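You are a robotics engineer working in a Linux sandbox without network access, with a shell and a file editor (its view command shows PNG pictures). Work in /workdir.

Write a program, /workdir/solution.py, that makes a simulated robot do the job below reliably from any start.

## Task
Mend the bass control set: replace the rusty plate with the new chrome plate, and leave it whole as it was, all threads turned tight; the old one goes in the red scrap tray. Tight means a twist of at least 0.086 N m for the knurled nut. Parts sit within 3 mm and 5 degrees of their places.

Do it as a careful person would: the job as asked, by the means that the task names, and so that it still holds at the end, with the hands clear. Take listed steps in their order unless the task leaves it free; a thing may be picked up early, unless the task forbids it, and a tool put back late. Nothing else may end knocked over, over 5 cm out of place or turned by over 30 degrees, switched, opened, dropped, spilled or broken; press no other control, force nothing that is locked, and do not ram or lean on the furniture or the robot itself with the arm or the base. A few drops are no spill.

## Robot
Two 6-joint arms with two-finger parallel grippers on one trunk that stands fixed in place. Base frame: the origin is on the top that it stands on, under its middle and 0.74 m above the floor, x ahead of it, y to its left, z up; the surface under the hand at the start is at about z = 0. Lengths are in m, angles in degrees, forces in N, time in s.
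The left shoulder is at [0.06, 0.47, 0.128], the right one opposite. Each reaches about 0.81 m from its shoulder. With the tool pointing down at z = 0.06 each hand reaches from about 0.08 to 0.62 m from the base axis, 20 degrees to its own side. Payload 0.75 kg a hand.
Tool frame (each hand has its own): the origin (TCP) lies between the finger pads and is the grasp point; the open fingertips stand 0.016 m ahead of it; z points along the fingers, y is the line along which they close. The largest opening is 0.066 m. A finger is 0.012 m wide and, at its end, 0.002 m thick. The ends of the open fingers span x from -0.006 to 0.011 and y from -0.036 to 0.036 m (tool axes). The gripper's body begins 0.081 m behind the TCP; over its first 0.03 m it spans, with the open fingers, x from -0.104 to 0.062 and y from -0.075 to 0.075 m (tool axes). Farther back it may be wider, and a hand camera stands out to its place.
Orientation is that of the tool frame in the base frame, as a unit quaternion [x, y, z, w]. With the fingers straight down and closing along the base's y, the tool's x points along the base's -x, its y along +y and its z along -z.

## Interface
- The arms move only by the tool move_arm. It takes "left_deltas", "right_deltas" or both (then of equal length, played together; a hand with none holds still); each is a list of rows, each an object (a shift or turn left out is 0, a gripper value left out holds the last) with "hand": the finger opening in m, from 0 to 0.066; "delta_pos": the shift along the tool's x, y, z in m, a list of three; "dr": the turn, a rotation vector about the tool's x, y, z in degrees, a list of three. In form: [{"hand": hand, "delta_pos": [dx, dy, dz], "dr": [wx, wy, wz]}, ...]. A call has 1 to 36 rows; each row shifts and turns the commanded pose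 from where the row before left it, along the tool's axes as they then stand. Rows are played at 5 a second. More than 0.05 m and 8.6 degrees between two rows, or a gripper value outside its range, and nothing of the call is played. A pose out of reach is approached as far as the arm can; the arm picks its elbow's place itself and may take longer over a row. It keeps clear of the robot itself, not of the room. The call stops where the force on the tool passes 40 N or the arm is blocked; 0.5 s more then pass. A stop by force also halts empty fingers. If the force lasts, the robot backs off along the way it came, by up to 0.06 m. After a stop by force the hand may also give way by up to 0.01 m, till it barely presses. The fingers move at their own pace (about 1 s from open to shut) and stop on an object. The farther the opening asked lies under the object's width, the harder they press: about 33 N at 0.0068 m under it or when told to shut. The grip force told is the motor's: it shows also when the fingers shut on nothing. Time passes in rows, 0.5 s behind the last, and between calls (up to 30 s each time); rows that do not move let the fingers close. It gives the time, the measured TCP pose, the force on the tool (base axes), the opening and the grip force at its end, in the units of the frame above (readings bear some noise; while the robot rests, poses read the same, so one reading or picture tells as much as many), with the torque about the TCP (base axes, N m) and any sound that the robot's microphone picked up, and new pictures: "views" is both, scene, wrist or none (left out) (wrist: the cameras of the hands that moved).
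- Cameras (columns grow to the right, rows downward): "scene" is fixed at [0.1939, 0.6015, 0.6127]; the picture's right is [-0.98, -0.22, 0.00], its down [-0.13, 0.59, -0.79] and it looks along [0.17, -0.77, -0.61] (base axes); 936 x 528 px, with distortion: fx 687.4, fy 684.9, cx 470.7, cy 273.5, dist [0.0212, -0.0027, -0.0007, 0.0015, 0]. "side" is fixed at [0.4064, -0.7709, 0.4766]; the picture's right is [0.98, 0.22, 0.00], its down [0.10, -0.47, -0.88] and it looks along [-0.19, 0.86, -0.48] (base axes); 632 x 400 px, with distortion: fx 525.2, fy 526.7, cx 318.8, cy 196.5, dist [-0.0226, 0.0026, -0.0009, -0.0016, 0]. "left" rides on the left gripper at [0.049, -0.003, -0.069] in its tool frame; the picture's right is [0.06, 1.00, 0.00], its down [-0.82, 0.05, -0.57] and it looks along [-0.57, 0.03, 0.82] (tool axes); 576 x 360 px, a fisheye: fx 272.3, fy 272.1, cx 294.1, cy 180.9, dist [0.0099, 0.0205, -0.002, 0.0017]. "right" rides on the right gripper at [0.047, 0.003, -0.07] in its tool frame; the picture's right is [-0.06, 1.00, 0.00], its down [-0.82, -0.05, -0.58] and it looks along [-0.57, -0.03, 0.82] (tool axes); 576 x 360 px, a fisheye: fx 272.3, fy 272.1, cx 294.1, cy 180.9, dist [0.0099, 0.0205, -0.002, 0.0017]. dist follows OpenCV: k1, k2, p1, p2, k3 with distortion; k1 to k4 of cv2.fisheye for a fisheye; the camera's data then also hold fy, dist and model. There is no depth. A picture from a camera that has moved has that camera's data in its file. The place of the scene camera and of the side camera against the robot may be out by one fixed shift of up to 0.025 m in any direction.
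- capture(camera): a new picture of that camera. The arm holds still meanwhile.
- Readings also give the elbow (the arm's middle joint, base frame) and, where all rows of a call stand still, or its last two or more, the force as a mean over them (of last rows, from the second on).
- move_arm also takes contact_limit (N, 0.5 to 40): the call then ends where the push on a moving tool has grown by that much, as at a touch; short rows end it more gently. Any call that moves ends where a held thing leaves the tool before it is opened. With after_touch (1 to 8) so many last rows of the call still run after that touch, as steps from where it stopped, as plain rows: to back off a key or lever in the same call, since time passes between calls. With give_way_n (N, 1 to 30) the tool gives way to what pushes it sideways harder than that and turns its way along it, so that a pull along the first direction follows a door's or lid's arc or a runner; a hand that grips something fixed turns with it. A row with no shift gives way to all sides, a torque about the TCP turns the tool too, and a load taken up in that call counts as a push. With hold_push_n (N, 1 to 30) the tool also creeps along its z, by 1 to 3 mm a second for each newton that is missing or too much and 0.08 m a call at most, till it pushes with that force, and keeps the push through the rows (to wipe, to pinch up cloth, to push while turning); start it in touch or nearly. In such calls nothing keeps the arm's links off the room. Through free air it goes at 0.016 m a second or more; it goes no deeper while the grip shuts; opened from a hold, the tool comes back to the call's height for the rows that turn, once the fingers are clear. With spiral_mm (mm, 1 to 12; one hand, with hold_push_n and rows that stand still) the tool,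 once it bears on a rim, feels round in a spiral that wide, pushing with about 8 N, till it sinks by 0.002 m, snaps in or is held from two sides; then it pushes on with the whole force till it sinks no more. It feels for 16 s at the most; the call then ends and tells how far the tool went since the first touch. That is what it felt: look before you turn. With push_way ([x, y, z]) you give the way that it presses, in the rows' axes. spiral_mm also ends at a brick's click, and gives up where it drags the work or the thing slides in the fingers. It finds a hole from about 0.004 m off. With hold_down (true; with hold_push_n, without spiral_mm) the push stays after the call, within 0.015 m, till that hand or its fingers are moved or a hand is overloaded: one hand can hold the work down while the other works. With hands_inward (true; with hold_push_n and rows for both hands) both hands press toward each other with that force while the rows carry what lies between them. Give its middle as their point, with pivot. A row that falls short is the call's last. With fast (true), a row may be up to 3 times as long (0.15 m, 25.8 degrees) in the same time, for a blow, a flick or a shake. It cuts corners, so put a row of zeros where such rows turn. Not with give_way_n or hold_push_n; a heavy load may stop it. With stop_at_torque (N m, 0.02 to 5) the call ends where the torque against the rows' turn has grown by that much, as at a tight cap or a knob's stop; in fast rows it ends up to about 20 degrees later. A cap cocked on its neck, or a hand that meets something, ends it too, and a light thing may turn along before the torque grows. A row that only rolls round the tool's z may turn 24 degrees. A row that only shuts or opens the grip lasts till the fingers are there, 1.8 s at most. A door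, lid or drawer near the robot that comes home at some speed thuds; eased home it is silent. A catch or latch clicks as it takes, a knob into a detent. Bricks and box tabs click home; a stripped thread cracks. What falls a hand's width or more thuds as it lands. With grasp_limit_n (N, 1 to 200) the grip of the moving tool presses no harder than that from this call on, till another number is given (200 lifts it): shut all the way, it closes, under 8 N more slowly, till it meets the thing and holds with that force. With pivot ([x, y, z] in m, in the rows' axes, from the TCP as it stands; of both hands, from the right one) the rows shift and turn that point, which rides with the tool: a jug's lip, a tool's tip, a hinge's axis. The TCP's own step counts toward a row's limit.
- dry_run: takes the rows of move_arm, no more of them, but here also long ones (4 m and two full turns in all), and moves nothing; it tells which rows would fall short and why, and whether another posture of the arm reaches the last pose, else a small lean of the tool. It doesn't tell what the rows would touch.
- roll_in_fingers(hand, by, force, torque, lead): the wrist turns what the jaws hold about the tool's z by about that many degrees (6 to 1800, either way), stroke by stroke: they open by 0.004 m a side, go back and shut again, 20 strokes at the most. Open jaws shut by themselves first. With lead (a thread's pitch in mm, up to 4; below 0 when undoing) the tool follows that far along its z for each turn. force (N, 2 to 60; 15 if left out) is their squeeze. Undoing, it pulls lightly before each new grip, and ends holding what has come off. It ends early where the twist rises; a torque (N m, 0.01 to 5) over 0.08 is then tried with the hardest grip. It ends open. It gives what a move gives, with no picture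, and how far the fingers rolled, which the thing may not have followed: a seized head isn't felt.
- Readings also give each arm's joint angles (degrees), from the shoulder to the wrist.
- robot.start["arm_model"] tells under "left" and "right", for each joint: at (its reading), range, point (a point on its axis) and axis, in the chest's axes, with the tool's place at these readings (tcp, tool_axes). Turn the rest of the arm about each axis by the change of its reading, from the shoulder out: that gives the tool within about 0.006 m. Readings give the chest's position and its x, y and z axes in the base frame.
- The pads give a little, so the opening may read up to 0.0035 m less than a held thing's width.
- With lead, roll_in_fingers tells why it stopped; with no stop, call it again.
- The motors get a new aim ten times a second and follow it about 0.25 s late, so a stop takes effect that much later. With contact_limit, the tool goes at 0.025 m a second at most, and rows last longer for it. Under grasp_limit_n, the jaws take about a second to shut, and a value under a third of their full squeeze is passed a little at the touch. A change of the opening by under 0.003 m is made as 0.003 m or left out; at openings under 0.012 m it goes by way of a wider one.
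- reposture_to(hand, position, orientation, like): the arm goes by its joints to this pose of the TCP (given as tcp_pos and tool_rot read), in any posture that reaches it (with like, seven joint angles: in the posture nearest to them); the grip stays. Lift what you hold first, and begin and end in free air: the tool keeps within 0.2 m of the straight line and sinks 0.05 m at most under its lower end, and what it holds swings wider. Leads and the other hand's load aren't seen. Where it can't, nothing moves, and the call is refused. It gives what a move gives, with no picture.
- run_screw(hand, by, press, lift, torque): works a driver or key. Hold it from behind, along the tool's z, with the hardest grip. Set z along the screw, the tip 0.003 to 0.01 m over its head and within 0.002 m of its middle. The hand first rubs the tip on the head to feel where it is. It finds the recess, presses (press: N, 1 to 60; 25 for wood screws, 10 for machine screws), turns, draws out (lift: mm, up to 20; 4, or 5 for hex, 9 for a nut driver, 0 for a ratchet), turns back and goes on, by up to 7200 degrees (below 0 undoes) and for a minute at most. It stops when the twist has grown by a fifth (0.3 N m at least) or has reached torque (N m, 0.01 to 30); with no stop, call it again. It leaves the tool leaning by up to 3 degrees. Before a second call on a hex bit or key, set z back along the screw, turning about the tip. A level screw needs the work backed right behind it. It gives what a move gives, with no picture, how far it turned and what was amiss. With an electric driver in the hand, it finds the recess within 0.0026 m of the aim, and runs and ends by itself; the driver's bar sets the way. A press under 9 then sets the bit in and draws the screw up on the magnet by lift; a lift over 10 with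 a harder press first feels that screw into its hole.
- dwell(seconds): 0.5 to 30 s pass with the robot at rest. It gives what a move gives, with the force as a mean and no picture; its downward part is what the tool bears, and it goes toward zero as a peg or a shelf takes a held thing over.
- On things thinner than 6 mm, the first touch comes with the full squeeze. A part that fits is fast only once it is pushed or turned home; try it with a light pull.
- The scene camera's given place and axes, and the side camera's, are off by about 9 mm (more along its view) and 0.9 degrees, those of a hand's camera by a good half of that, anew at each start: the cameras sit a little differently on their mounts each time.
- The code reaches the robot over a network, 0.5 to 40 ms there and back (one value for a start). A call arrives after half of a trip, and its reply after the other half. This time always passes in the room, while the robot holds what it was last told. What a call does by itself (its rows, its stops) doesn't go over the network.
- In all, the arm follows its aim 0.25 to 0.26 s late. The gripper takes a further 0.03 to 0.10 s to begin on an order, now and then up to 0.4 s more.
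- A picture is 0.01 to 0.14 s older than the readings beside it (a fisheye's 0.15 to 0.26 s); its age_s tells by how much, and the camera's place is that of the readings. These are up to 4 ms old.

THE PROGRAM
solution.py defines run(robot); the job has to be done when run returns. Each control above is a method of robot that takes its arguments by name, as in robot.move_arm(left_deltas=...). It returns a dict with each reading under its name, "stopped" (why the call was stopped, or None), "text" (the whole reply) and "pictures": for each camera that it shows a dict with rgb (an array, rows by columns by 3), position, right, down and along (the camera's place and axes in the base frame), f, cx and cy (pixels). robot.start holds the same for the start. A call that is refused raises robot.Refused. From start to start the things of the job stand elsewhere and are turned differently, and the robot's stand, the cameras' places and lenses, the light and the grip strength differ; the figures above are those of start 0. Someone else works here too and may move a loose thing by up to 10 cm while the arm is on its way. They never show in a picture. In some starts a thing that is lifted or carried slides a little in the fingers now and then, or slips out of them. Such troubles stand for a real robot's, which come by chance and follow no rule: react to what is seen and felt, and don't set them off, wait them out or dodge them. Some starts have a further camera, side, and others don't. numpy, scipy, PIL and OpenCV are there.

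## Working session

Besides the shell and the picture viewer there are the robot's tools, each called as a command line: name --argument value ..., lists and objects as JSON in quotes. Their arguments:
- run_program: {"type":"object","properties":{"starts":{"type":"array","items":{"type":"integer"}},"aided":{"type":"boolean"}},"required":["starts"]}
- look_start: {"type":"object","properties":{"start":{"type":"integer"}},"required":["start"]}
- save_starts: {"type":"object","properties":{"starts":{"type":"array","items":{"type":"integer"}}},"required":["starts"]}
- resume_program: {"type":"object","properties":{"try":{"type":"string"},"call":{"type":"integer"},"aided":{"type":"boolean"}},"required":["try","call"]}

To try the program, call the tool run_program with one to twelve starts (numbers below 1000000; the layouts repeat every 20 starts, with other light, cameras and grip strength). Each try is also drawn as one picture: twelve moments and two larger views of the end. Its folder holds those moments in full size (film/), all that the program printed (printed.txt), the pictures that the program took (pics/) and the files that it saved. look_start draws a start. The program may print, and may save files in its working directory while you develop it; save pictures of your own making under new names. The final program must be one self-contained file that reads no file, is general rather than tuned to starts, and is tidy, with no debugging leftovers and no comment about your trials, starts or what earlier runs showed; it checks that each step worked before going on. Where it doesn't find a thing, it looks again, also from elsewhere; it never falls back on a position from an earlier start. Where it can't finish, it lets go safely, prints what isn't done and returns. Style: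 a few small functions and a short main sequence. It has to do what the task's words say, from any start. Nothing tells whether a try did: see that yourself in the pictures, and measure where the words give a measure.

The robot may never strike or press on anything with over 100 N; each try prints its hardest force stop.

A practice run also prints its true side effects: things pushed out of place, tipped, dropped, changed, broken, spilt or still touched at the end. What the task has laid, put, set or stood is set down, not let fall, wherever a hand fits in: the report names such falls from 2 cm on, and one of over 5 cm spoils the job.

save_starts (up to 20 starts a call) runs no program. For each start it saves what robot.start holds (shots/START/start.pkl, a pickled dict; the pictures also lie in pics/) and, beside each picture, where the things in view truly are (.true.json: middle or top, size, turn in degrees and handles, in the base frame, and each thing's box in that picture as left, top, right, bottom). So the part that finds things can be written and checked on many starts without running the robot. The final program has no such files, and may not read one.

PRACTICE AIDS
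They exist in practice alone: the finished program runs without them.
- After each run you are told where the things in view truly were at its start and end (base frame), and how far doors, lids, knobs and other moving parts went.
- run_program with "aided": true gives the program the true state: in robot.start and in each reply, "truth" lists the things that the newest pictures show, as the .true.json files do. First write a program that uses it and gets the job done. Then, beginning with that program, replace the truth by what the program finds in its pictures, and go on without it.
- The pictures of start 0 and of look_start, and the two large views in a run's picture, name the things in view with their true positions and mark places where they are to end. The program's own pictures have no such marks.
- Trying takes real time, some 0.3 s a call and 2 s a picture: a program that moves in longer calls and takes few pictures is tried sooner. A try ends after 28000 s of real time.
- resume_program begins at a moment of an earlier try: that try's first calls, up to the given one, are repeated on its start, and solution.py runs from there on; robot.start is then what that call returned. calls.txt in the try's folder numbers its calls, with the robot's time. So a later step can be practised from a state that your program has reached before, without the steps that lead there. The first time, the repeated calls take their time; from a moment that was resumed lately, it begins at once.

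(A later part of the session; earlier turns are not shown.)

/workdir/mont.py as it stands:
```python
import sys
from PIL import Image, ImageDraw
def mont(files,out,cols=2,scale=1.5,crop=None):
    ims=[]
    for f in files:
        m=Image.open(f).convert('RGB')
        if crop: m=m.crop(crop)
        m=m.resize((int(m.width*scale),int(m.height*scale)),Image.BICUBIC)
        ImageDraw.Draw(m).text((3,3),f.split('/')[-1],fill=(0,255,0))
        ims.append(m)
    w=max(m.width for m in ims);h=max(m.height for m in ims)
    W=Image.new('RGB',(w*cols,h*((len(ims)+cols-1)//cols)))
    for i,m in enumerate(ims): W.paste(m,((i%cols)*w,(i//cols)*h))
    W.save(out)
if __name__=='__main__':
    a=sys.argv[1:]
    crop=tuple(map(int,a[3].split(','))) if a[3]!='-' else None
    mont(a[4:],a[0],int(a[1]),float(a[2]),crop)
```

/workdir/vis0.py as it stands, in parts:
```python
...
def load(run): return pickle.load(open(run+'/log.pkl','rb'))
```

View /workdir/pics/m.png

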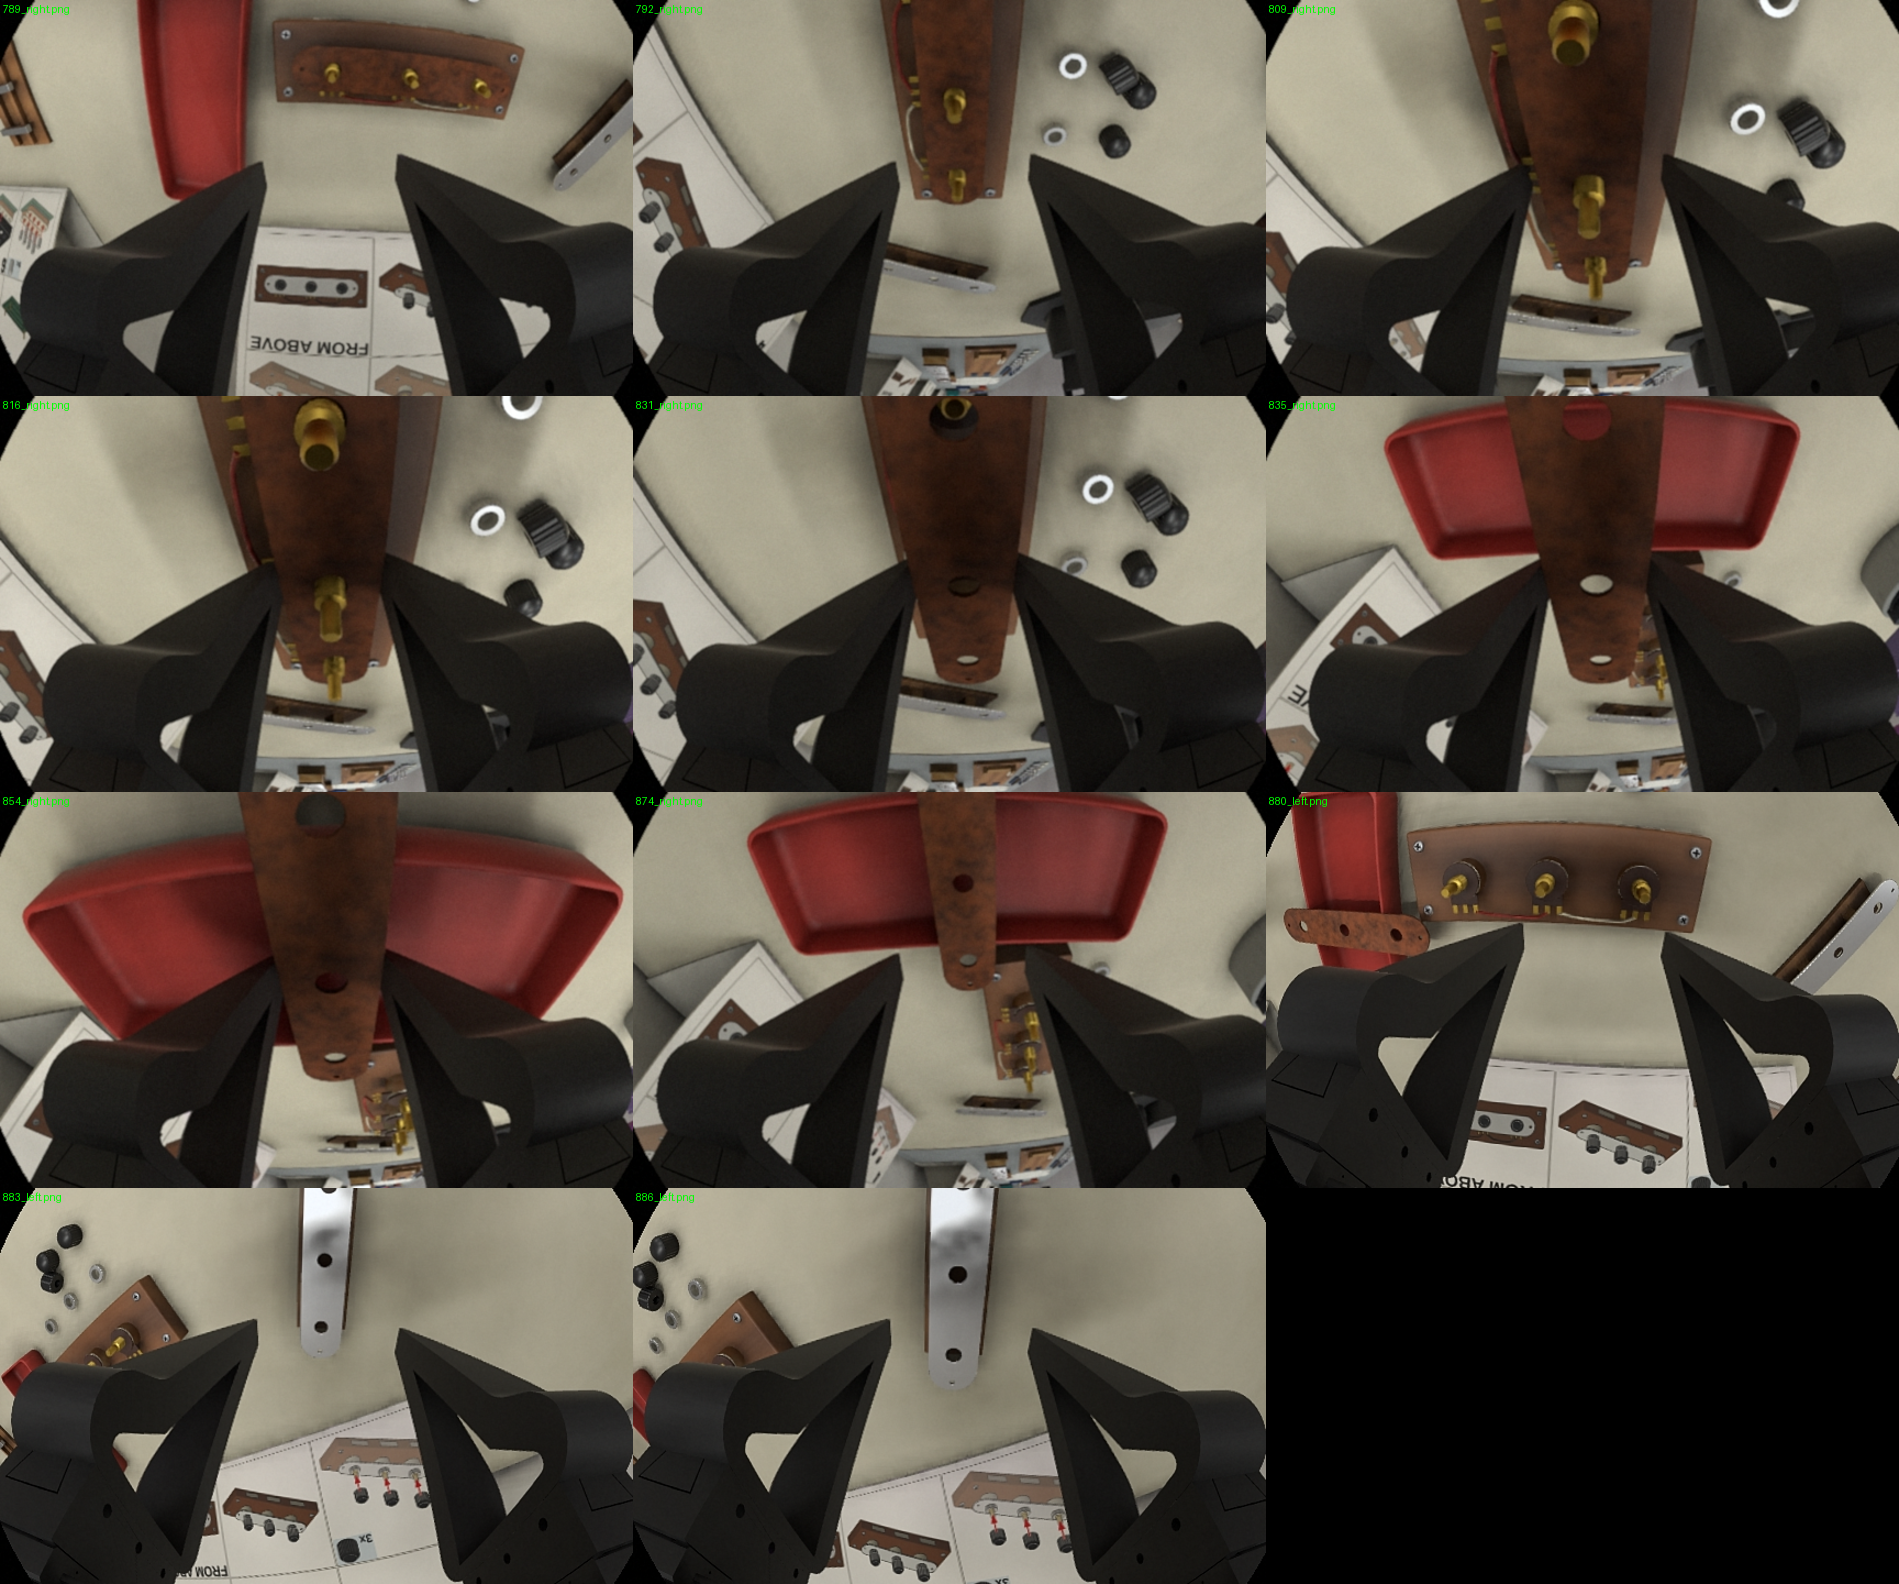

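```bash
cd /workdir && head -4 runs/017*/printed.txt | cut -c1-420; python3 - <<'E'
import json,glob
for i in range(20):
    T={}
    for f in glob.glob(f'shots/{i}/pics/*.true.json'):
        for t in json.load(open(f))['things']: T[t['name']]=t
    g=lambda n:(T[n]['centre'][:2],T[n]['yaw']) if n in T else None
    print(i,'blk',g('rusty plate')[0],'chrome',g('chrome plate'),'tray',g('scrap tray'),'leaf',g('leaflet'))
E
python3 mont.py pics/m.png 2 6 400,100,576,230 runs/017_start4/pics/880_left.png runs/017_start4/pics/789_right.png; python3 mont.py pics/m1.png 2 6 200,200,376,300 runs/017_start4/pics/792_right.png runs/017_start4/pics/831_right.png
```

```text
0 [(0.2, np.float64(0.12)), (0.15, np.float64(0.13)), (0.1, np.float64(0.14)), (0.05, np.float64(0.16)), (0, np.float64(0.17)), (-0.05, np.float64(0.18))]
90 [(0.2, np.float64(0.12)), (0.15, np.float64(0.13)), (0.1, np.float64(0.14)), (0.05, np.float64(0.16)), (0, np.float64(0.17)), (-0.05, np.float64(0.18))]
-90 [(0.2, np.float64(0.12)), (0.15, np.float64(0.13)), (0.1, np.float64(0.14)), (0.05, np.float64(0.16)), (0, np.float64(0.17)), (-0.05, np.float64(0.18))]
{'stopped': None, 'text': "left hand would fall short: row 1 (row 1: the arm would meet the robot's body; short by 0.01 m and 12.0 degrees; no clear posture reaches the last pose from here; it does with the tool turned by [-15.0, 2.0, 0.0] degrees about the base axes)", 'left hand would fall short': "row 1 (row 1: the arm would meet the robot's body; short by 0.01 m and 12.0 degrees; no clear posture reaches the last
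0 blk [0.366, -0.04] chrome ([0.268, 0.137], -23.0) tray ([0.318, -0.256], -88.0) leaf ([0.608, 0.037], -94.0)
1 blk [0.316, 0.01] chrome ([0.405, 0.202], 32.0) tray ([0.223, -0.042], 5.0) leaf ([0.492, -0.111], -82.0)
2 blk [0.366, 0.06] chrome ([0.242, 0.136], -10.0) tray ([0.34, -0.152], -96.0) leaf ([0.588, 0.034], -89.0)
3 blk [0.316, 0.01] chrome ([0.34, 0.235], -22.0) tray ([0.362, -0.218], -111.0) leaf ([0.562, 0.09], -93.0)
4 blk [0.266, 0.06] chrome ([0.296, 0.291], -29.0) tray ([0.298, -0.105], 82.0) leaf ([0.549, 0.128], -90.0)
5 blk [0.266, -0.04] chrome ([0.319, 0.135], -33.0) tray ([0.226, -0.277], -87.0) leaf ([0.529, -0.047], -86.0)
6 blk [0.316, -0.04] chrome ([0.331, 0.147], -19.0) tray ([0.292, -0.256], -88.0) leaf ([0.598, -0.103], -91.0)
7 blk [0.266, 0.06] chrome ([0.222, 0.254], 7.0) tray ([0.156, -0.04], -166.0) leaf ([0.522, -0.043], -97.0)
8 blk [0.366, 0.06] chrome ([0.244, 0.131], 15.0) tray ([0.282, -0.167], -58.0) leaf ([0.631, 0.032], -86.0)
9 blk [0.366, 0.06] chrome ([0.267, 0.197], 3.0) tray ([0.255, -0.15], -95.0) leaf ([0.623, 0.011], -84.0)
10 blk [0.366, -0.04] chrome ([0.345, 0.151], -5.0) tray ([0.294, -0.248], -100.0) leaf ([0.609, 0.017], -84.0)
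11 blk [0.316, 0.01] chrome ([0.228, 0.195], 38.0) tray ([0.306, -0.162], -81.0) leaf ([0.542, 0.091], -94.0)
12 blk [0.366, 0.11] chrome ([0.283, 0.27], 22.0) tray ([0.461, 0.08], 170.0) leaf ([0.636, 0.106], -90.0)
13 blk [0.366, 0.06] chrome ([0.414, 0.293], 24.0) tray ([0.369, -0.138], -58.0) leaf ([0.632, 0.099], -91.0)
14 blk [0.266, 0.01] chrome ([0.129, 0.092], -15.0) tray ([0.295, -0.193], -94.0) leaf ([0.48, 0.091], -86.0)
15 blk [0.366, 0.06] chrome ([0.31, 0.282], -35.0) tray ([0.339, -0.166], -90.0) leaf ([0.602, 0.089], -89.0)
16 blk [0.316, -0.04] chrome ([0.289, 0.198], 20.0) tray ([0.338, -0.219], -105.0) leaf ([0.589, 0.067], -91.0)
17 blk [0.316, 0.01] chrome ([0.331, 0.16], 0.0) tray ([0.227, -0.177], -105.0) leaf ([0.581, -0.086], -95.0)
18 blk [0.366, 0.06] chrome ([0.378, 0.251], 19.0) tray ([0.299, -0.156], -62.0) leaf ([0.601, 0.04], -88.0)
19 blk [0.266, 0.01] chrome ([0.144, 0.181], 5.0) tray ([0.217, -0.156], -120.0) leaf ([0.48, 0.039], -84.0)
```

View /workdir/pics/m.png

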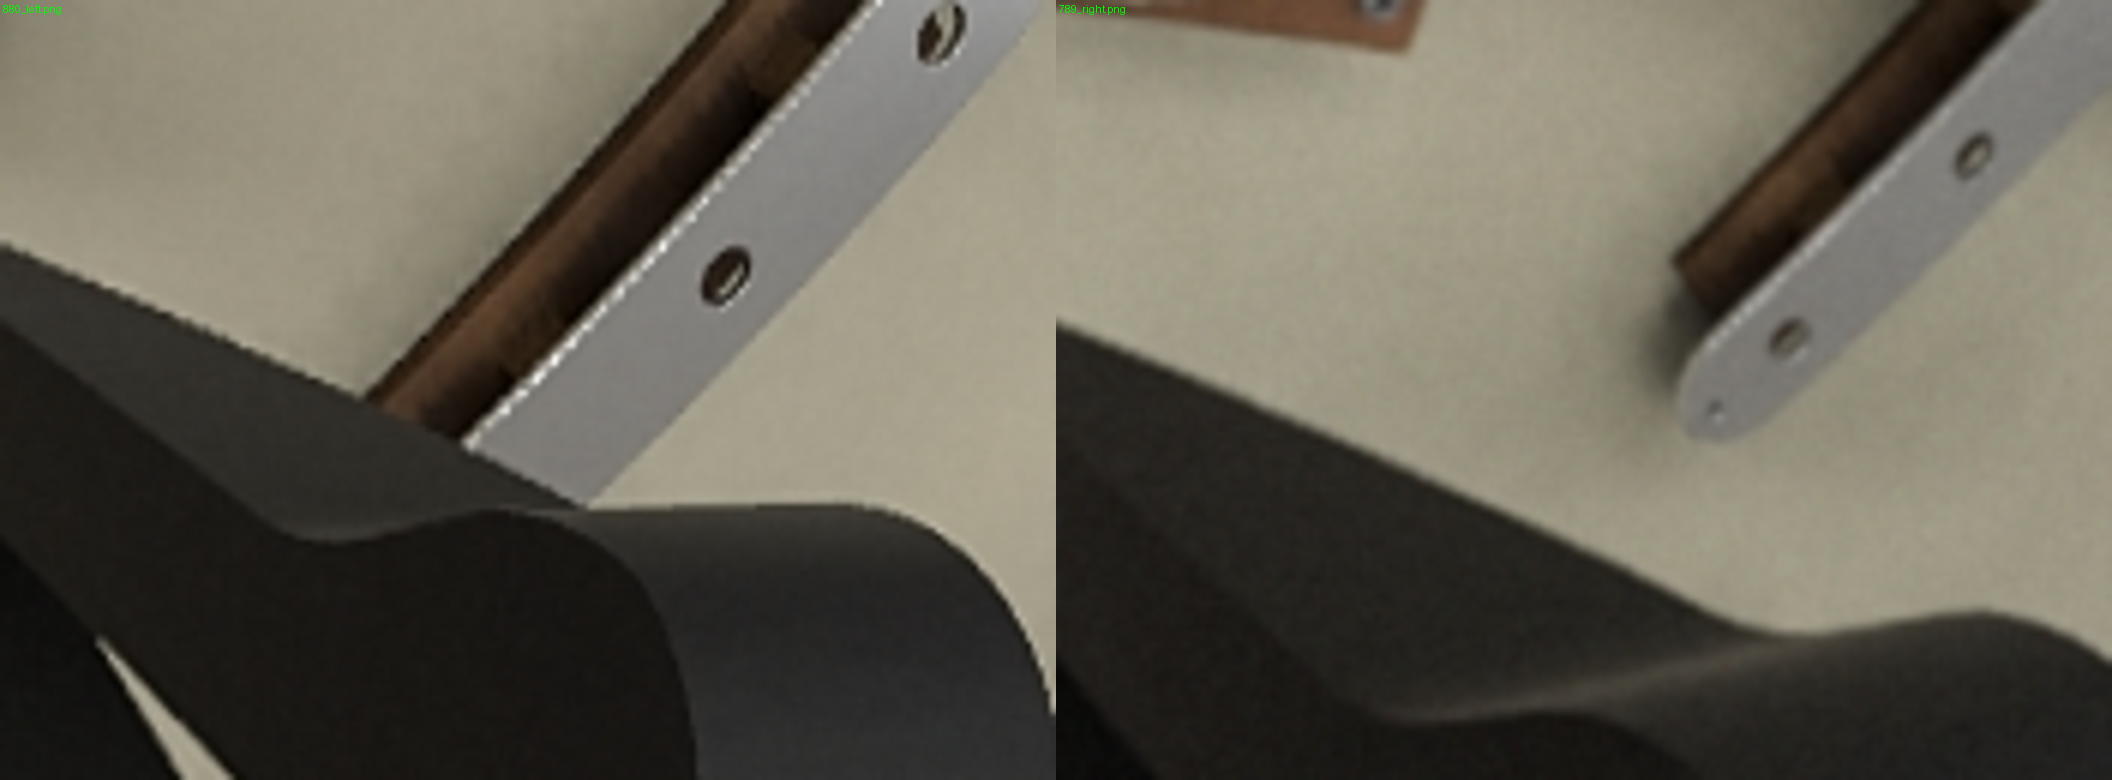

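```bash
cd /workdir; ls; cat mk.sh; cat src/a_geom.py
```

```text
__pycache__
blk.pkl
corr.pkl
exp
mk.sh
mont.py
mounts.pkl
pics
plot.py
runs
shots
solution.py
src
start0
stash_bare.pkl
stash_chrome.pkl
stash_nut.pkl
stash_nutoff.pkl
t_axis.py
t_blk0.py
t_cams.py
t_err.py
t_fing0.py
t_fing1.py
t_fr.py
t_fr2.py
t_fr3.py
t_kp.py
t_list.py
t_log.py
t_trk.py
vis0.py
#!/bin/bash
cd /workdir; cat src/*.py exp/harness.py "$@" > solution.py; python3 -m py_compile solution.py
"""Mend the bass control set: swap its rusty plate for the chrome one.

Every fine move is guided by a hand camera. The camera is first placed against the fingers that it
sees; the wooden base of the set, which is screwed to the table, then tells where the hand truly is.
"""
import cv2
import numpy as np
from scipy.ndimage import gaussian_filter, gaussian_filter1d, map_coordinates
from scipy.spatial.transform import Rotation

MM = 0.001
UP = np.array([0.0, 0.0, 1.0])
DOWN = np.diag([-1.0, 1.0, -1.0])
TIP = 0.016

# Sizes of the set. Heights are above the table; the base's frame has y along the row of pots.
BASE_HALF = np.array([0.032, 0.0953])
BASE_TOP = 0.0178
SCREWS = np.array([[x, y, 0.021] for x in (-0.0222, 0.0222) for y in (-0.0855, 0.0855)])
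POT_PITCH = 0.052
PLATE_HALF = np.array([0.016, 0.080])
PLATE_TOP = 0.036
KNOB_TOP = 0.062

# Edges of the finger on the +y side, from its inner face: outer ridge, tip, far side of the pad.
FINGER = MM * np.array([[[4.9, 1.97, 16], [12.56, 18.48, -22]],
                        [[4.9, 0, 16], [-4.9, 0, 16]],
                        [[-4.9, -0.05, 16], [-28.95, 6.71, -50]]])
PAD_X = 0.0037


class Trouble(Exception):
    """A step did not work."""


# ---------------------------------------------------------------- geometry

def turn(vector):
    """Rotation matrix of a rotation vector in degrees."""
    return Rotation.from_rotvec(np.asarray(vector, float), degrees=True).as_matrix()


def turn_vector(matrix):
    return Rotation.from_matrix(matrix).as_rotvec(degrees=True)


def yawed(angle):
    return turn(angle * UP)


def norm(vectors):
    return np.linalg.norm(vectors, axis=-1)


def grid(*ranges):
    return np.stack(np.meshgrid(*ranges), -1).reshape(-1, len(ranges))


class Frame:
    """A place and three axes."""

    def __init__(self, position, axes):
        self.position, self.axes = np.array(position, float), np.array(axes, float)

    def outer(self, points):
        return np.asarray(points) @ self.axes.T + self.position

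    def inner(self, points):
        return (np.asarray(points) - self.position) @ self.axes

    def __matmul__(self, other):
        return Frame(self.outer(other.position), self.axes @ other.axes)

    def inverse(self):
        return Frame(-self.position @ self.axes, self.axes.T)

    def nudged(self, change):
        """Shifted by change[:3] and turned about its own origin by change[3:], in the outer axes."""
        return Frame(self.position + change[:3], turn(change[3:]) @ self.axes)


def outline(points, along, out):
    """Edge samples, each with a neighbour along the edge and one on its brighter side."""
    points = np.asarray(points, float)
    return np.stack([points, points + 1e-5 * np.asarray(along), points + 1e-5 * np.asarray(out)])


def line(start, end, out, count, span=(0.04, 0.96)):
    start, end = np.asarray(start, float), np.asarray(end, float)
    return outline(start + np.linspace(*span, count)[:, None] * (end - start), end - start, out)


def arc(centre, radius, count, middle=0.0, width=360.0, out=1):
    angles = np.radians(middle + width * ((np.arange(count) + 0.5) / count - 0.5))
    spokes = np.c_[np.cos(angles), np.sin(angles), np.zeros(count)]
    return outline(np.asarray(centre) + radius * spokes, np.cross(UP, spokes), out * spokes)


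def joined(outlines):
    return np.concatenate(outlines, axis=1)


# ---------------------------------------------------------------- pictures

def sample(image, pixels):
    return map_coordinates(image, [pixels[..., 1], pixels[..., 0]], order=1, mode="nearest")


class Picture:
    """A fisheye picture, its colours divided by those of the table."""

    def __init__(self, shot):
        self.focal = np.array([shot["f"], shot["fy"]])
        self.centre = np.array([shot["cx"], shot["cy"]])
        self.series = np.r_[shot["dist"][::-1], 1.0]
        rgb = shot["rgb"].astype(np.float32)
        self.size = np.array(rgb.shape[1::-1])
        some = rgb[::4, ::4].reshape(-1, 3)
        some = some[some[:, 1] > 0.7 * np.percentile(some[:, 1], 90)]
        self.rgb = rgb / np.median(some, axis=0)
        self.grey = gaussian_filter(self.rgb[..., 1:].mean(axis=2), 0.4)
        red, green, blue = np.moveaxis(gaussian_filter(self.rgb, (1, 1, 0)) + 0.01, 2, 0)
        self.wood = ((red > 1.2 * green) & (red < 2.1 * green) & (red > 1.25 * blue) & (red > 0.14)).astype(np.float32)
        self.red = ((red > 2.1 * green) & (red > 0.25)).astype(np.float32)

    def project(self, points):
        """Pixels of points given in the camera's frame."""
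        radius = np.hypot(points[..., 0], points[..., 1]) + 1e-12
        angle = np.arctan2(radius, points[..., 2])
        scale = angle * np.polyval(self.series, angle ** 2) / radius
        return points[..., :2] * scale[..., None] * self.focal + self.centre

    def rays(self, pixels):
        flat = (pixels - self.centre) / self.focal
        bent = norm(flat)[..., None] + 1e-12
        angle = bent
        for _ in range(8):
            angle = bent / np.polyval(self.series, angle ** 2)
        return np.concatenate([np.sin(angle) * flat / bent, np.cos(angle)], axis=-1)

    def shows(self, pixels, margin=4):
        inside = ((pixels > margin) & (pixels < self.size - 1 - margin)).all(axis=-1)
        return inside & (norm(pixels - self.centre) < 1.07 * self.focal[0] - margin)


def edge_normals(pixels):
    along, out = pixels[1] - pixels[0], pixels[2] - pixels[0]
    normals = np.c_[-along[:, 1], along[:, 0]] / (norm(along)[:, None] + 1e-30)
    return normals * np.sign((normals * out).sum(axis=1))[:, None]


def find_edges(image, pixels, normals, reach):
    """The steepest rise within reach along each normal: its pixel and its height."""
    steps = np.arange(-reach - 2, reach + 2.01, 0.25)
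    profile = sample(image, pixels[:, None] + steps[:, None] * normals[:, None])
    rise = 8 * gaussian_filter1d(profile, 2.5, axis=1, order=1, mode="nearest")
    best = 8 + rise[:, 8:-8].argmax(axis=1)
    before, peak, after = (rise[np.arange(len(best)), best + k] for k in (-1, 0, 1))
    fine = np.clip(0.5 * (before - after) / (before - 2 * peak + after - 1e-9), -1, 1)
    is_peak = (peak >= before) & (peak >= after)
    return pixels + (steps[best] + 0.25 * fine)[:, None] * normals, peak * is_peak


def fit_edges(draw, detect, start, spread, reaches):
    """Fit a model's numbers so that its outline lies on the edges of a picture.

    draw(numbers) gives the outline's pixels, detect(pixels, normals, reach) the edges found there and
    which of them count; spread is how far from zero each number is expected to lie.
    Returns the numbers and which samples ended on an edge.
    """
    numbers, spread = np.array(start, float), np.asarray(spread, float)
    for reach in reaches:
        pixels = draw(numbers)
        normals = edge_normals(pixels)
        found, good = detect(pixels[0], normals, reach)
        slopes = np.stack([((draw(numbers + step)[0] - pixels[0]) * normals).sum(axis=1)
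                           for step in np.diag(1e-3 * spread)], axis=1) / 1e-3
        misses = ((found - pixels[0]) * normals).sum(axis=1)
        change = np.zeros(len(numbers))
        for scale in reach * np.array([1.0, 0.6, 0.4, 0.25, 0.25, 0.25]):
            weights = good / (1 + ((misses - slopes @ change) / scale) ** 2) ** 2 / max(0.25 * reach, 0.6) ** 2
            change = np.linalg.solve(slopes.T @ (weights[:, None] * slopes) + np.eye(len(numbers)),
                                     slopes.T @ (weights * misses) - numbers / spread)
        numbers = numbers + change * spread
    return numbers, good & (abs(misses - slopes @ change) < 0.8)


def finger_outline(opening):
    one = joined([line(*FINGER[0], (1, 1, 1), 14, (0.06, 0.8)), line(*FINGER[1], (0, -1, 0.3), 6, (0.2, 0.8)),
                  line(*FINGER[2], (-0.3, -1, 0), 18, (0.04, 0.8))]) + [PAD_X, opening / 2, 0]
    return joined([one, one * [1, -1, 1]])


def fit_mount(mount, views):
    """The camera's frame in the tool's, from (picture, opening) pairs; and the share of edges met."""
    edges = [finger_outline(opening) for _, opening in views]
    shifts = grid(*3 * [np.arange(-18, 18.1, 1.5) * MM])
    scores = 0
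    for (picture, _), edge in zip(views, edges):
        edge = edge[:, edge[0, :, 2] > 0]
        dark = gaussian_filter((picture.grey < 0.4).astype(float), 2.5)
        normals = edge_normals(picture.project(mount.inner(edge)))
        pixels = picture.project(mount.inner(edge[0] - shifts[:, None]))
        scores = scores + (sample(dark, pixels - 4 * normals) - sample(dark, pixels + 4 * normals)).mean(axis=1)

    def draw(change):
        return joined([picture.project(mount.nudged(change).inner(edge)) for (picture, _), edge in zip(views, edges)])

    def detect(pixels, normals, reach):
        parts = zip(views, np.split(pixels, len(views)), np.split(normals, len(views)))
        found, rise = map(np.concatenate, zip(*(find_edges(view[0].grey, p, n, reach) for view, p, n in parts)))
        return found, (rise > 0.1) & views[0][0].shows(found)

    change, met = fit_edges(draw, detect, np.r_[shifts[scores.argmax()], 0, 0, 0], 3 * [0.008] + 3 * [0.45],
                            (16, 10, 6, 3, 2, 2))
    return mount.nudged(change), met.mean()


def base_outline(eye):
    """What a camera at eye, in the base's frame, sees of its edges and screws; and which are screws."""
    (x, y), rims = BASE_HALF, []
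    for side in (-1, 1):
        z = 0 if side * eye[0] > x else BASE_TOP
        long_edge = line([side * x, -y, z], [side * x, y, z], (side, 0, 0), 48)
        beside_label = (abs((long_edge[0, :, 1] / POT_PITCH + 0.5) % 1 - 0.5) > 0.36) | (abs(long_edge[0, :, 1]) > 0.072)
        rims.append(long_edge[:, beside_label | (side > 0)])
        z = 0 if side * eye[1] > y else BASE_TOP
        rims.append(line([-x, side * y, z], [x, side * y, z], (0, side, 0), 16, (0.07, 0.93)))
    rims = joined(rims)
    edges = joined([rims] + [arc(screw, 0.0035, 12, out=-1) for screw in SCREWS])
    sight = eye - edges[0]
    hidden = np.zeros(edges.shape[1], bool)
    for z in np.linspace(PLATE_TOP - 0.002, KNOB_TOP, 6):
        at = edges[0] + sight * ((z - edges[0, :, 2]) / sight[:, 2])[:, None]
        if z < PLATE_TOP:
            nearest, radius = np.clip(at[:, 1], -0.064, 0.064), PLATE_HALF[0]
        else:
            nearest, radius = POT_PITCH * np.clip(np.round(at[:, 1] / POT_PITCH), -1, 1), 0.010
        hidden |= np.hypot(at[:, 0], at[:, 1] - nearest) < radius + 0.0015
    return edges[:, ~hidden], (np.arange(len(hidden)) >= rims.shape[1])[~hidden]


def fit_base(picture, tool, mount, shift, tilt):
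    """Correct a tool frame, given in the base's frame and good to about shift (m) and tilt (degrees).

    Returns the frame and how many samples met the long edges, the ends and the screws.
    """
    camera = tool @ mount
    edges, screw = base_outline(camera.position)
    wide = 3 * shift + 3 * np.radians(tilt) * tool.position[2]
    start = np.zeros(6)
    if wide > 0.004:
        steps = np.linspace(-wide, wide, 25)
        shifts = grid(steps, steps, np.linspace(-2 * shift, 2 * shift, 7))
        rims = edges[:, ~screw]
        normals = edge_normals(picture.project(camera.inner(rims)))
        pixels = picture.project(camera.inner(rims[0] - shifts[:, None]))
        wood = gaussian_filter(picture.wood, 1.2)
        scores = sample(wood, pixels - 3 * normals) * np.clip(sample(picture.grey, pixels + 3 * normals), 0, 0.7)
        start[:3] = shifts[(scores * (1 - sample(wood, pixels + 3 * normals))).sum(axis=1).argmax()]

    def detect(pixels, normals, reach):
        found, rise = find_edges(picture.grey, pixels, normals, reach)
        on_wood = sample(picture.wood, found - 2.5 * normals) > 0.5
        return found, (rise > 0.07) & on_wood & picture.shows(found) & ((reach < 5) | ~screw)

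    change = start
    for reaches in ((8, 6, 4), (4, 3, 2, 2)):
        edges, screw = base_outline((tool.nudged(change) @ mount).position)
        change, met = fit_edges(lambda c: picture.project((tool.nudged(c) @ mount).inner(edges)), detect, change,
                                3 * [shift] + 3 * [tilt], reaches)
    end = abs(edges[0, :, 1]) > BASE_HALF[1] - 1e-4
    return tool.nudged(change), np.array([(met & ~screw & ~end).sum(), (met & end).sum(), (met & screw).sum()])
```

```bash
cd /workdir; cat src/b_arm.py; cat exp/harness.py; cat exp/flow.py; cat exp/m9.py
```

```text
# ---------------------------------------------------------------- arms

GRIP_X = 0.003            # where along the tool's x a part is held
WRIST = 0.2               # from the TCP back to the wrist joint
REACH = 0.582             # from the shoulder to the wrist, with the elbow still well bent
CRUISE = 0.102            # TCP height at which a carried part clears the set
JOINT_STIFFNESS = 245.0   # N m / rad


def raised(frame, height):
    return Frame(frame.position + height * UP, frame.axes)


class Arm:
    """One arm: what it was told (aim), what its motors read (read) and where it truly is (tool)."""

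    def __init__(self, robot, side):
        self.robot, self.side = robot, side
        self.sign = 1 if side == "left" else -1
        self.shoulder = np.array([0.06, 0.47 * self.sign, 0.128])
        self.note(robot.start)
        self.aim = self.read
        self.error = np.zeros(6)
        shot = robot.start["pictures"][side]
        axes = Rotation.from_matrix(np.c_[shot["right"], shot["down"], shot["along"]]).as_matrix()
        self.mount = self.read.inverse() @ Frame(shot["position"], axes)

    def note(self, reply):
        self.reply = reply
        self.read = Frame(self["tcp_pos"], Rotation.from_quat(self["tool_rot"]).as_matrix())

    def __getitem__(self, reading):
        return self.reply[f"{self.side}_{reading}"]

    @property
    def tool(self):
        return self.read.nudged(self.error)

    def stretch(self, goal):
        """How far the wrist would be from the shoulder."""
        return norm(goal.nudged(-self.error).outer([0, 0, -WRIST]) - self.shoulder)

    def play(self, rows, aim, **options):
        """Play rows that end at aim. Tells whether they were all played."""
        for first in range(0, len(rows), 36):
            self.note(self.robot.move_arm(**{self.side + "_deltas": rows[first:first + 36]}, **options))
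            if self.reply["stopped"] or "short" in self.reply["text"]:
                self.aim = self.read
                return False
        self.aim = aim
        return True

    def steer(self, aim, stride=0.03, still=0, **options):
        """Lead the aim along a straight line to a new one."""
        spin = turn_vector(self.aim.axes.T @ aim.axes)
        count = int(max(norm(aim.position - self.aim.position) / stride, norm(spin) / 8)) + 1
        shift = self.aim.inner(aim.position) / count
        rows = [{"delta_pos": (shift @ turn(spin * k / count)).tolist(), "dr": (spin / count).tolist()}
                for k in range(count)]
        return self.play(rows + [{}] * still, aim, **options)

    def move(self, goal, **options):
        return self.steer(goal.nudged(-self.error), **options)

    def fingers(self, opening, force=200):
        self.play([{"hand": opening}, {}, {}], self.aim, grasp_limit_n=force)

    def roll(self, angle, **options):
        """Turn about the axis of the held part; clockwise from above is positive."""
        count = int(abs(angle) / 23) + 1
        pivot = Frame([GRIP_X, 0, 0], np.eye(3))
        aim = self.aim @ pivot @ Frame(np.zeros(3), yawed(angle)) @ pivot.inverse()
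        return self.play([{"dr": [0, 0, angle / count]}] * count, aim, pivot=[GRIP_X, 0, 0], **options)

    def relax(self):
        """Take the strain out of shoulder and elbow, so that the hand neither presses nor drifts."""
        for _ in range(2):
            self.note(self.robot.dwell(seconds=0.6))
            wrist = self.read.outer([0, 0, -WRIST])
            axis = np.cross(UP, wrist - self.shoulder)
            change = np.zeros(6)
            for joint in (self.shoulder, self["elbow"]):
                spin = axis * (axis @ np.cross(wrist - joint, self["mean force"])) / (axis @ axis) / JOINT_STIFFNESS
                change += np.r_[np.cross(spin, self.read.position - joint), np.degrees(spin)]
            self.steer(self.aim.nudged(change))

    def glide(self, goal, force=9.0, gain=0.6, step=0.0025):
        """Go straight up or down to a true frame in short steps, steering sideways by the readings.

        The joints keep sliding one way, so their friction does not upset the steering.
        Tells whether the goal's height was reached before the force was.
        """
        way = np.sign(goal.position[2] - self.tool.position[2])
        for _ in range(80):
            miss = goal.position - self.tool.position
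            if way * miss[2] < 0.0004:
                return True
            rise = way * np.clip(abs(miss[2]), 0.001, step * (2 if abs(miss[2]) > 0.02 else 1))
            sideways = np.clip(gain * miss[:2], -0.004, 0.004)
            if not self.steer(self.aim.nudged(np.r_[sideways, rise, 0, 0, 0])) or -way * self["wrist_force"][2] > force:
                break
        return False

    def align(self, goal):
        """One correction of the hand's turn and of its place in plan."""
        miss = goal.position - self.tool.position
        self.steer(self.aim.nudged(np.r_[miss[:2], -0.003, turn_vector(goal.axes @ self.tool.axes.T)]))

    def travel(self, goal):
        """Go over everything to the point above goal, arriving from above."""
        if self.tool.position[2] < CRUISE:
            self.steer(raised(self.aim, CRUISE + 0.012 - self.tool.position[2]), stride=0.015)
        over = raised(goal, max(CRUISE + 0.012 - goal.position[2], 0.012))
        self.turn_to(over)
        self.steer(raised(self.aim, -0.012), stride=0.004)

    def wrist_turn(self, frame):
        """The angle that the last joint takes for a frame that points about downward."""
        outward = frame.outer([0, 0, -WRIST]) - self.shoulder
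        ahead = np.arctan2(frame.axes[1, 1], frame.axes[0, 1]) - np.pi / 2
        return (np.degrees(ahead - np.arctan2(outward[1], outward[0])) + 180) % 360 - 180

    def turn_to(self, goal):
        """Move to a goal, turning the wrist the way round that its range allows."""
        swing = self.wrist_turn(goal) - self.wrist_turn(self.tool)
        if abs(swing) > 100:
            self.roll(-swing)
        self.move(goal)

    def picture(self):
        return Picture(self.robot.capture(camera=self.side)["pictures"][self.side])

    def calibrate(self):
        views = []
        self.move(Frame([0.25, 0.25 * self.sign, 0.22], turn([0, 20, 0]) @ DOWN))
        for opening in (0.025, 0.066):
            self.fingers(opening)
            views.append((self.picture(), self["gripper_width"]))
        self.mount, met = fit_mount(self.mount, views)
        return met

    def sight(self, base, shift=0.002, tilt=0.7):
        """Learn from a picture of the base how far the readings are off."""
        picture = self.picture()
        tool, met = fit_base(picture, base.inverse() @ self.tool, self.mount, shift, tilt)
        tool = base @ tool
        self.error = np.r_[tool.position - self.read.position, turn_vector(tool.axes @ self.read.axes.T)]
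        return picture, met

import pickle as _pk, os as _os
np.set_printoptions(precision=2,suppress=True,linewidth=200)
LOG=[]; ARMS={}
class Spy:
    def __init__(s,robot): s._r=robot; s.start=robot.start; s.Refused=robot.Refused; s.n=0
    def __getattr__(s,name):
        f=getattr(s._r,name)
        def call(**k):
            r=f(**k); s.n+=1
            rec=dict(n=s.n,name=name,k=k,r=dict(r))
            if name=='capture':
                a=ARMS.get(k['camera'])
                if a is not None: rec['arm']=dict(read=(a.read.position,a.read.axes),error=a.error.copy(),mount=(a.mount.position,a.mount.axes),opening=a['gripper_width'],side=a.side)
            LOG.append(rec)
            if name!='capture' and text(r): print('   [%d %s] %s'%(s.n,name,text(r)))
            return r
        return call
def truth(robot,name): return [t for t in robot.start['truth'] if t['name']==name]
def run(robot):
    spy=Spy(robot)
    try: main(spy)
    finally: _pk.dump(dict(log=LOG,start=dict(robot.start)),open('log.pkl','wb'))
def show(a,tag=''):
    print(tag,'n',a.robot.n,'tool',(a.tool.position*1000).round(1),'lag',((a.read.position-a.aim.position)*1000).round(1),turn_vector(a.read.axes@a.aim.axes.T).round(1),'F',np.array(a['wrist_force']).round(0),'w %.1f g %.0f'%(a['gripper_width']*1000,a['grasp_force']),a.reply['stopped'] or '')
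def two_arms(robot):
    for h in ('left','right'): ARMS[h]=Arm(robot,h)
    return ARMS['left'],ARMS['right']
def text(r): return ' / '.join(l for l in r['text'].split('\n') if l and not l.startswith(('left_','right_','chest','time','left joints','right joints')))
def begin(robot):
    L,R=two_arms(robot)
    base=Frame(np.array(truth(robot,'rusty plate')[0]['centre'])*[1,1,0],np.eye(3))
    print(R.calibrate(),L.calibrate())
    return L,R,base
def stash(**k):
    _pk.dump(dict(k,arms={h:{n:((v.position,v.axes) if isinstance(v,Frame) else v) for n,v in vars(a).items() if n not in('robot','reply')} for h,a in ARMS.items()}),open('/workdir/stash_%s.pkl'%k['name'],'wb'))
    print('stash',k['name'],'at call',ARMS['left'].robot.n)
def unstash(robot,name):
    D=_pk.load(open('/workdir/stash_%s.pkl'%name,'rb'))
    for h,d in D['arms'].items():
        a=Arm.__new__(Arm); a.robot=robot
        for n,v in d.items(): setattr(a,n,Frame(*v) if isinstance(v,tuple) else v)
        a.note(robot.dwell(seconds=0.5)); ARMS[h]=a
    return ARMS['left'],ARMS['right'],D
def mf(a):
    a.note(a.robot.dwell(seconds=1)); return np.array(a['mean force'])
def dz(a,z,**k): a.steer(a.aim.nudged([0,0,z,0,0,0]),**k)
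def mm(v): return (np.asarray(v)*1000).round(1)
def hold(place,z,yaw=0.):
    axes=yawed(yaw)@DOWN
    return Frame(np.r_[place[:2],z+TIP]-axes[:,0]*GRIP_X,axes)
def approach(a,goal,base):
    a.travel(goal); p,met=a.sight(base); a.align(goal); return met
def home(a): a.travel(Frame([0.25,0.27*a.sign,0.16],DOWN))
def park(a,spot,z,base):
    g=hold(spot,z); approach(a,g,base); a.glide(raised(g,0.004)); ok=a.glide(raised(g,-0.006),force=7.5,step=0.0015,gain=0.3); show(a,'park')
    a.relax(); a.fingers(0.034); a.glide(raised(a.tool,0.022)); dz(a,0.03); a.picture()
def pull_knob(a,pot,spot,base):
    a.fingers(0.036); g=hold(pot,0.047); approach(a,g,base); a.glide(g); a.relax(); a.fingers(0); show(a,'knob')
    print(a.glide(raised(a.tool,0.016),force=30)); park(a,spot,0.003,base)
def yaw_for(a,place,turn_):
    return turn_-a.wrist_turn(hold(place,0.04))
def unscrew(a,pot,spot,base):
    a.fingers(0.028); g=hold(pot,0.0372,yaw_for(a,pot,-135)); approach(a,g,base); a.glide(g); a.relax(); show(a,'nut')
    for i in range(14):
        p0=a.tool.inner(np.r_[pot[:2],0.036]); a.fingers(0); a.roll(-270); print('  ',i,mm(p0),mm(a.tool.inner(np.r_[pot[:2],0.036])),a['gripper_width'],a['joint angles'][6],np.array(a['wrist_force']).round(0))
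        if i>=7:
            t=a.tool
            if a.glide(raised(t,0.003),force=10,gain=0.3,step=0.0015): break
            a.relax()
        a.fingers(0.028); a.roll(270)
        miss=g.position-a.tool.position; a.steer(a.aim.nudged(np.r_[0.5*miss[:2],0.00056,0,0,0]))
    print(a.glide(raised(t,0.018))); a.picture(); park(a,spot,0.0012,base)
def plate_grip(P,flip,lean,off=0.):
    axes=P.axes@yawed(90*flip)@turn([0,-lean,0])@DOWN
    return Frame(P.outer([0,-flip*off,0])-axes@[GRIP_X,0,0.012],axes)
def main(robot):
    L,R,D=unstash(robot,'bare'); base=Frame(D['base'],np.eye(3))
    a=L
    for yaw in (0,90,-90):
        out=[]
        for y in (0.2,0.15,0.1,0.05,0,-0.05):
            for x in np.arange(0.2,0.03,-0.01):
                g=Frame([x,y,0.06],yawed(yaw)@DOWN).nudged(-a.error); s=a.aim.inverse()@g
                r=robot._r.dry_run(left_deltas=[{'delta_pos':s.position.tolist(),'dr':turn_vector(s.axes).tolist()}]); robot.n+=1
                if 'short' in r['text']: break
            out.append((y,round(x+0.01,2)))
        print(yaw,out)
    print(r)
    home(L)
    a=R; a.fingers(0.044)
    a.move(Frame(base.outer([0,-0.052,0.17]),DOWN),still=3); print(a.sight(base,0.008,4)[1])
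    P=Frame(base.outer([0,0,0.035]),base.axes); g=plate_grip(P,1,15)
    print(approach(a,g,base),a.error*[1e3,1e3,1e3,1,1,1]); print(a.glide(g)); a.picture(); a.relax(); a.fingers(0); show(a,'plate'); a.picture()
    print(a.glide(raised(a.tool,0.024),force=14)); show(a,'lifted'); a.picture()
    T=Frame([0.298,-0.105,0.008],yawed(-8)); g=plate_grip(T,1,15); a.travel(g); a.picture(); a.align(g)
    print(a.glide(raised(g,0.005)),a.glide(raised(g,-0.006),force=7.5,step=0.0015)); show(a,'tray'); a.picture(); a.relax(); a.fingers(0.042); a.glide(raised(a.tool,0.03)); dz(a,0.04); a.picture(); home(a)
    a=L; a.fingers(0.05)
    a.travel(Frame(base.outer([0,0.03,0.11]),DOWN)); print(a.sight(base)[1])
    C=Frame([0.296,0.291,0.019],yawed(61)); g=plate_grip(C,-1,0)
    a.travel(raised(g,0.12)); a.picture(); a.travel(g); a.picture()
    stash(name='chrome',base=base.position)
```

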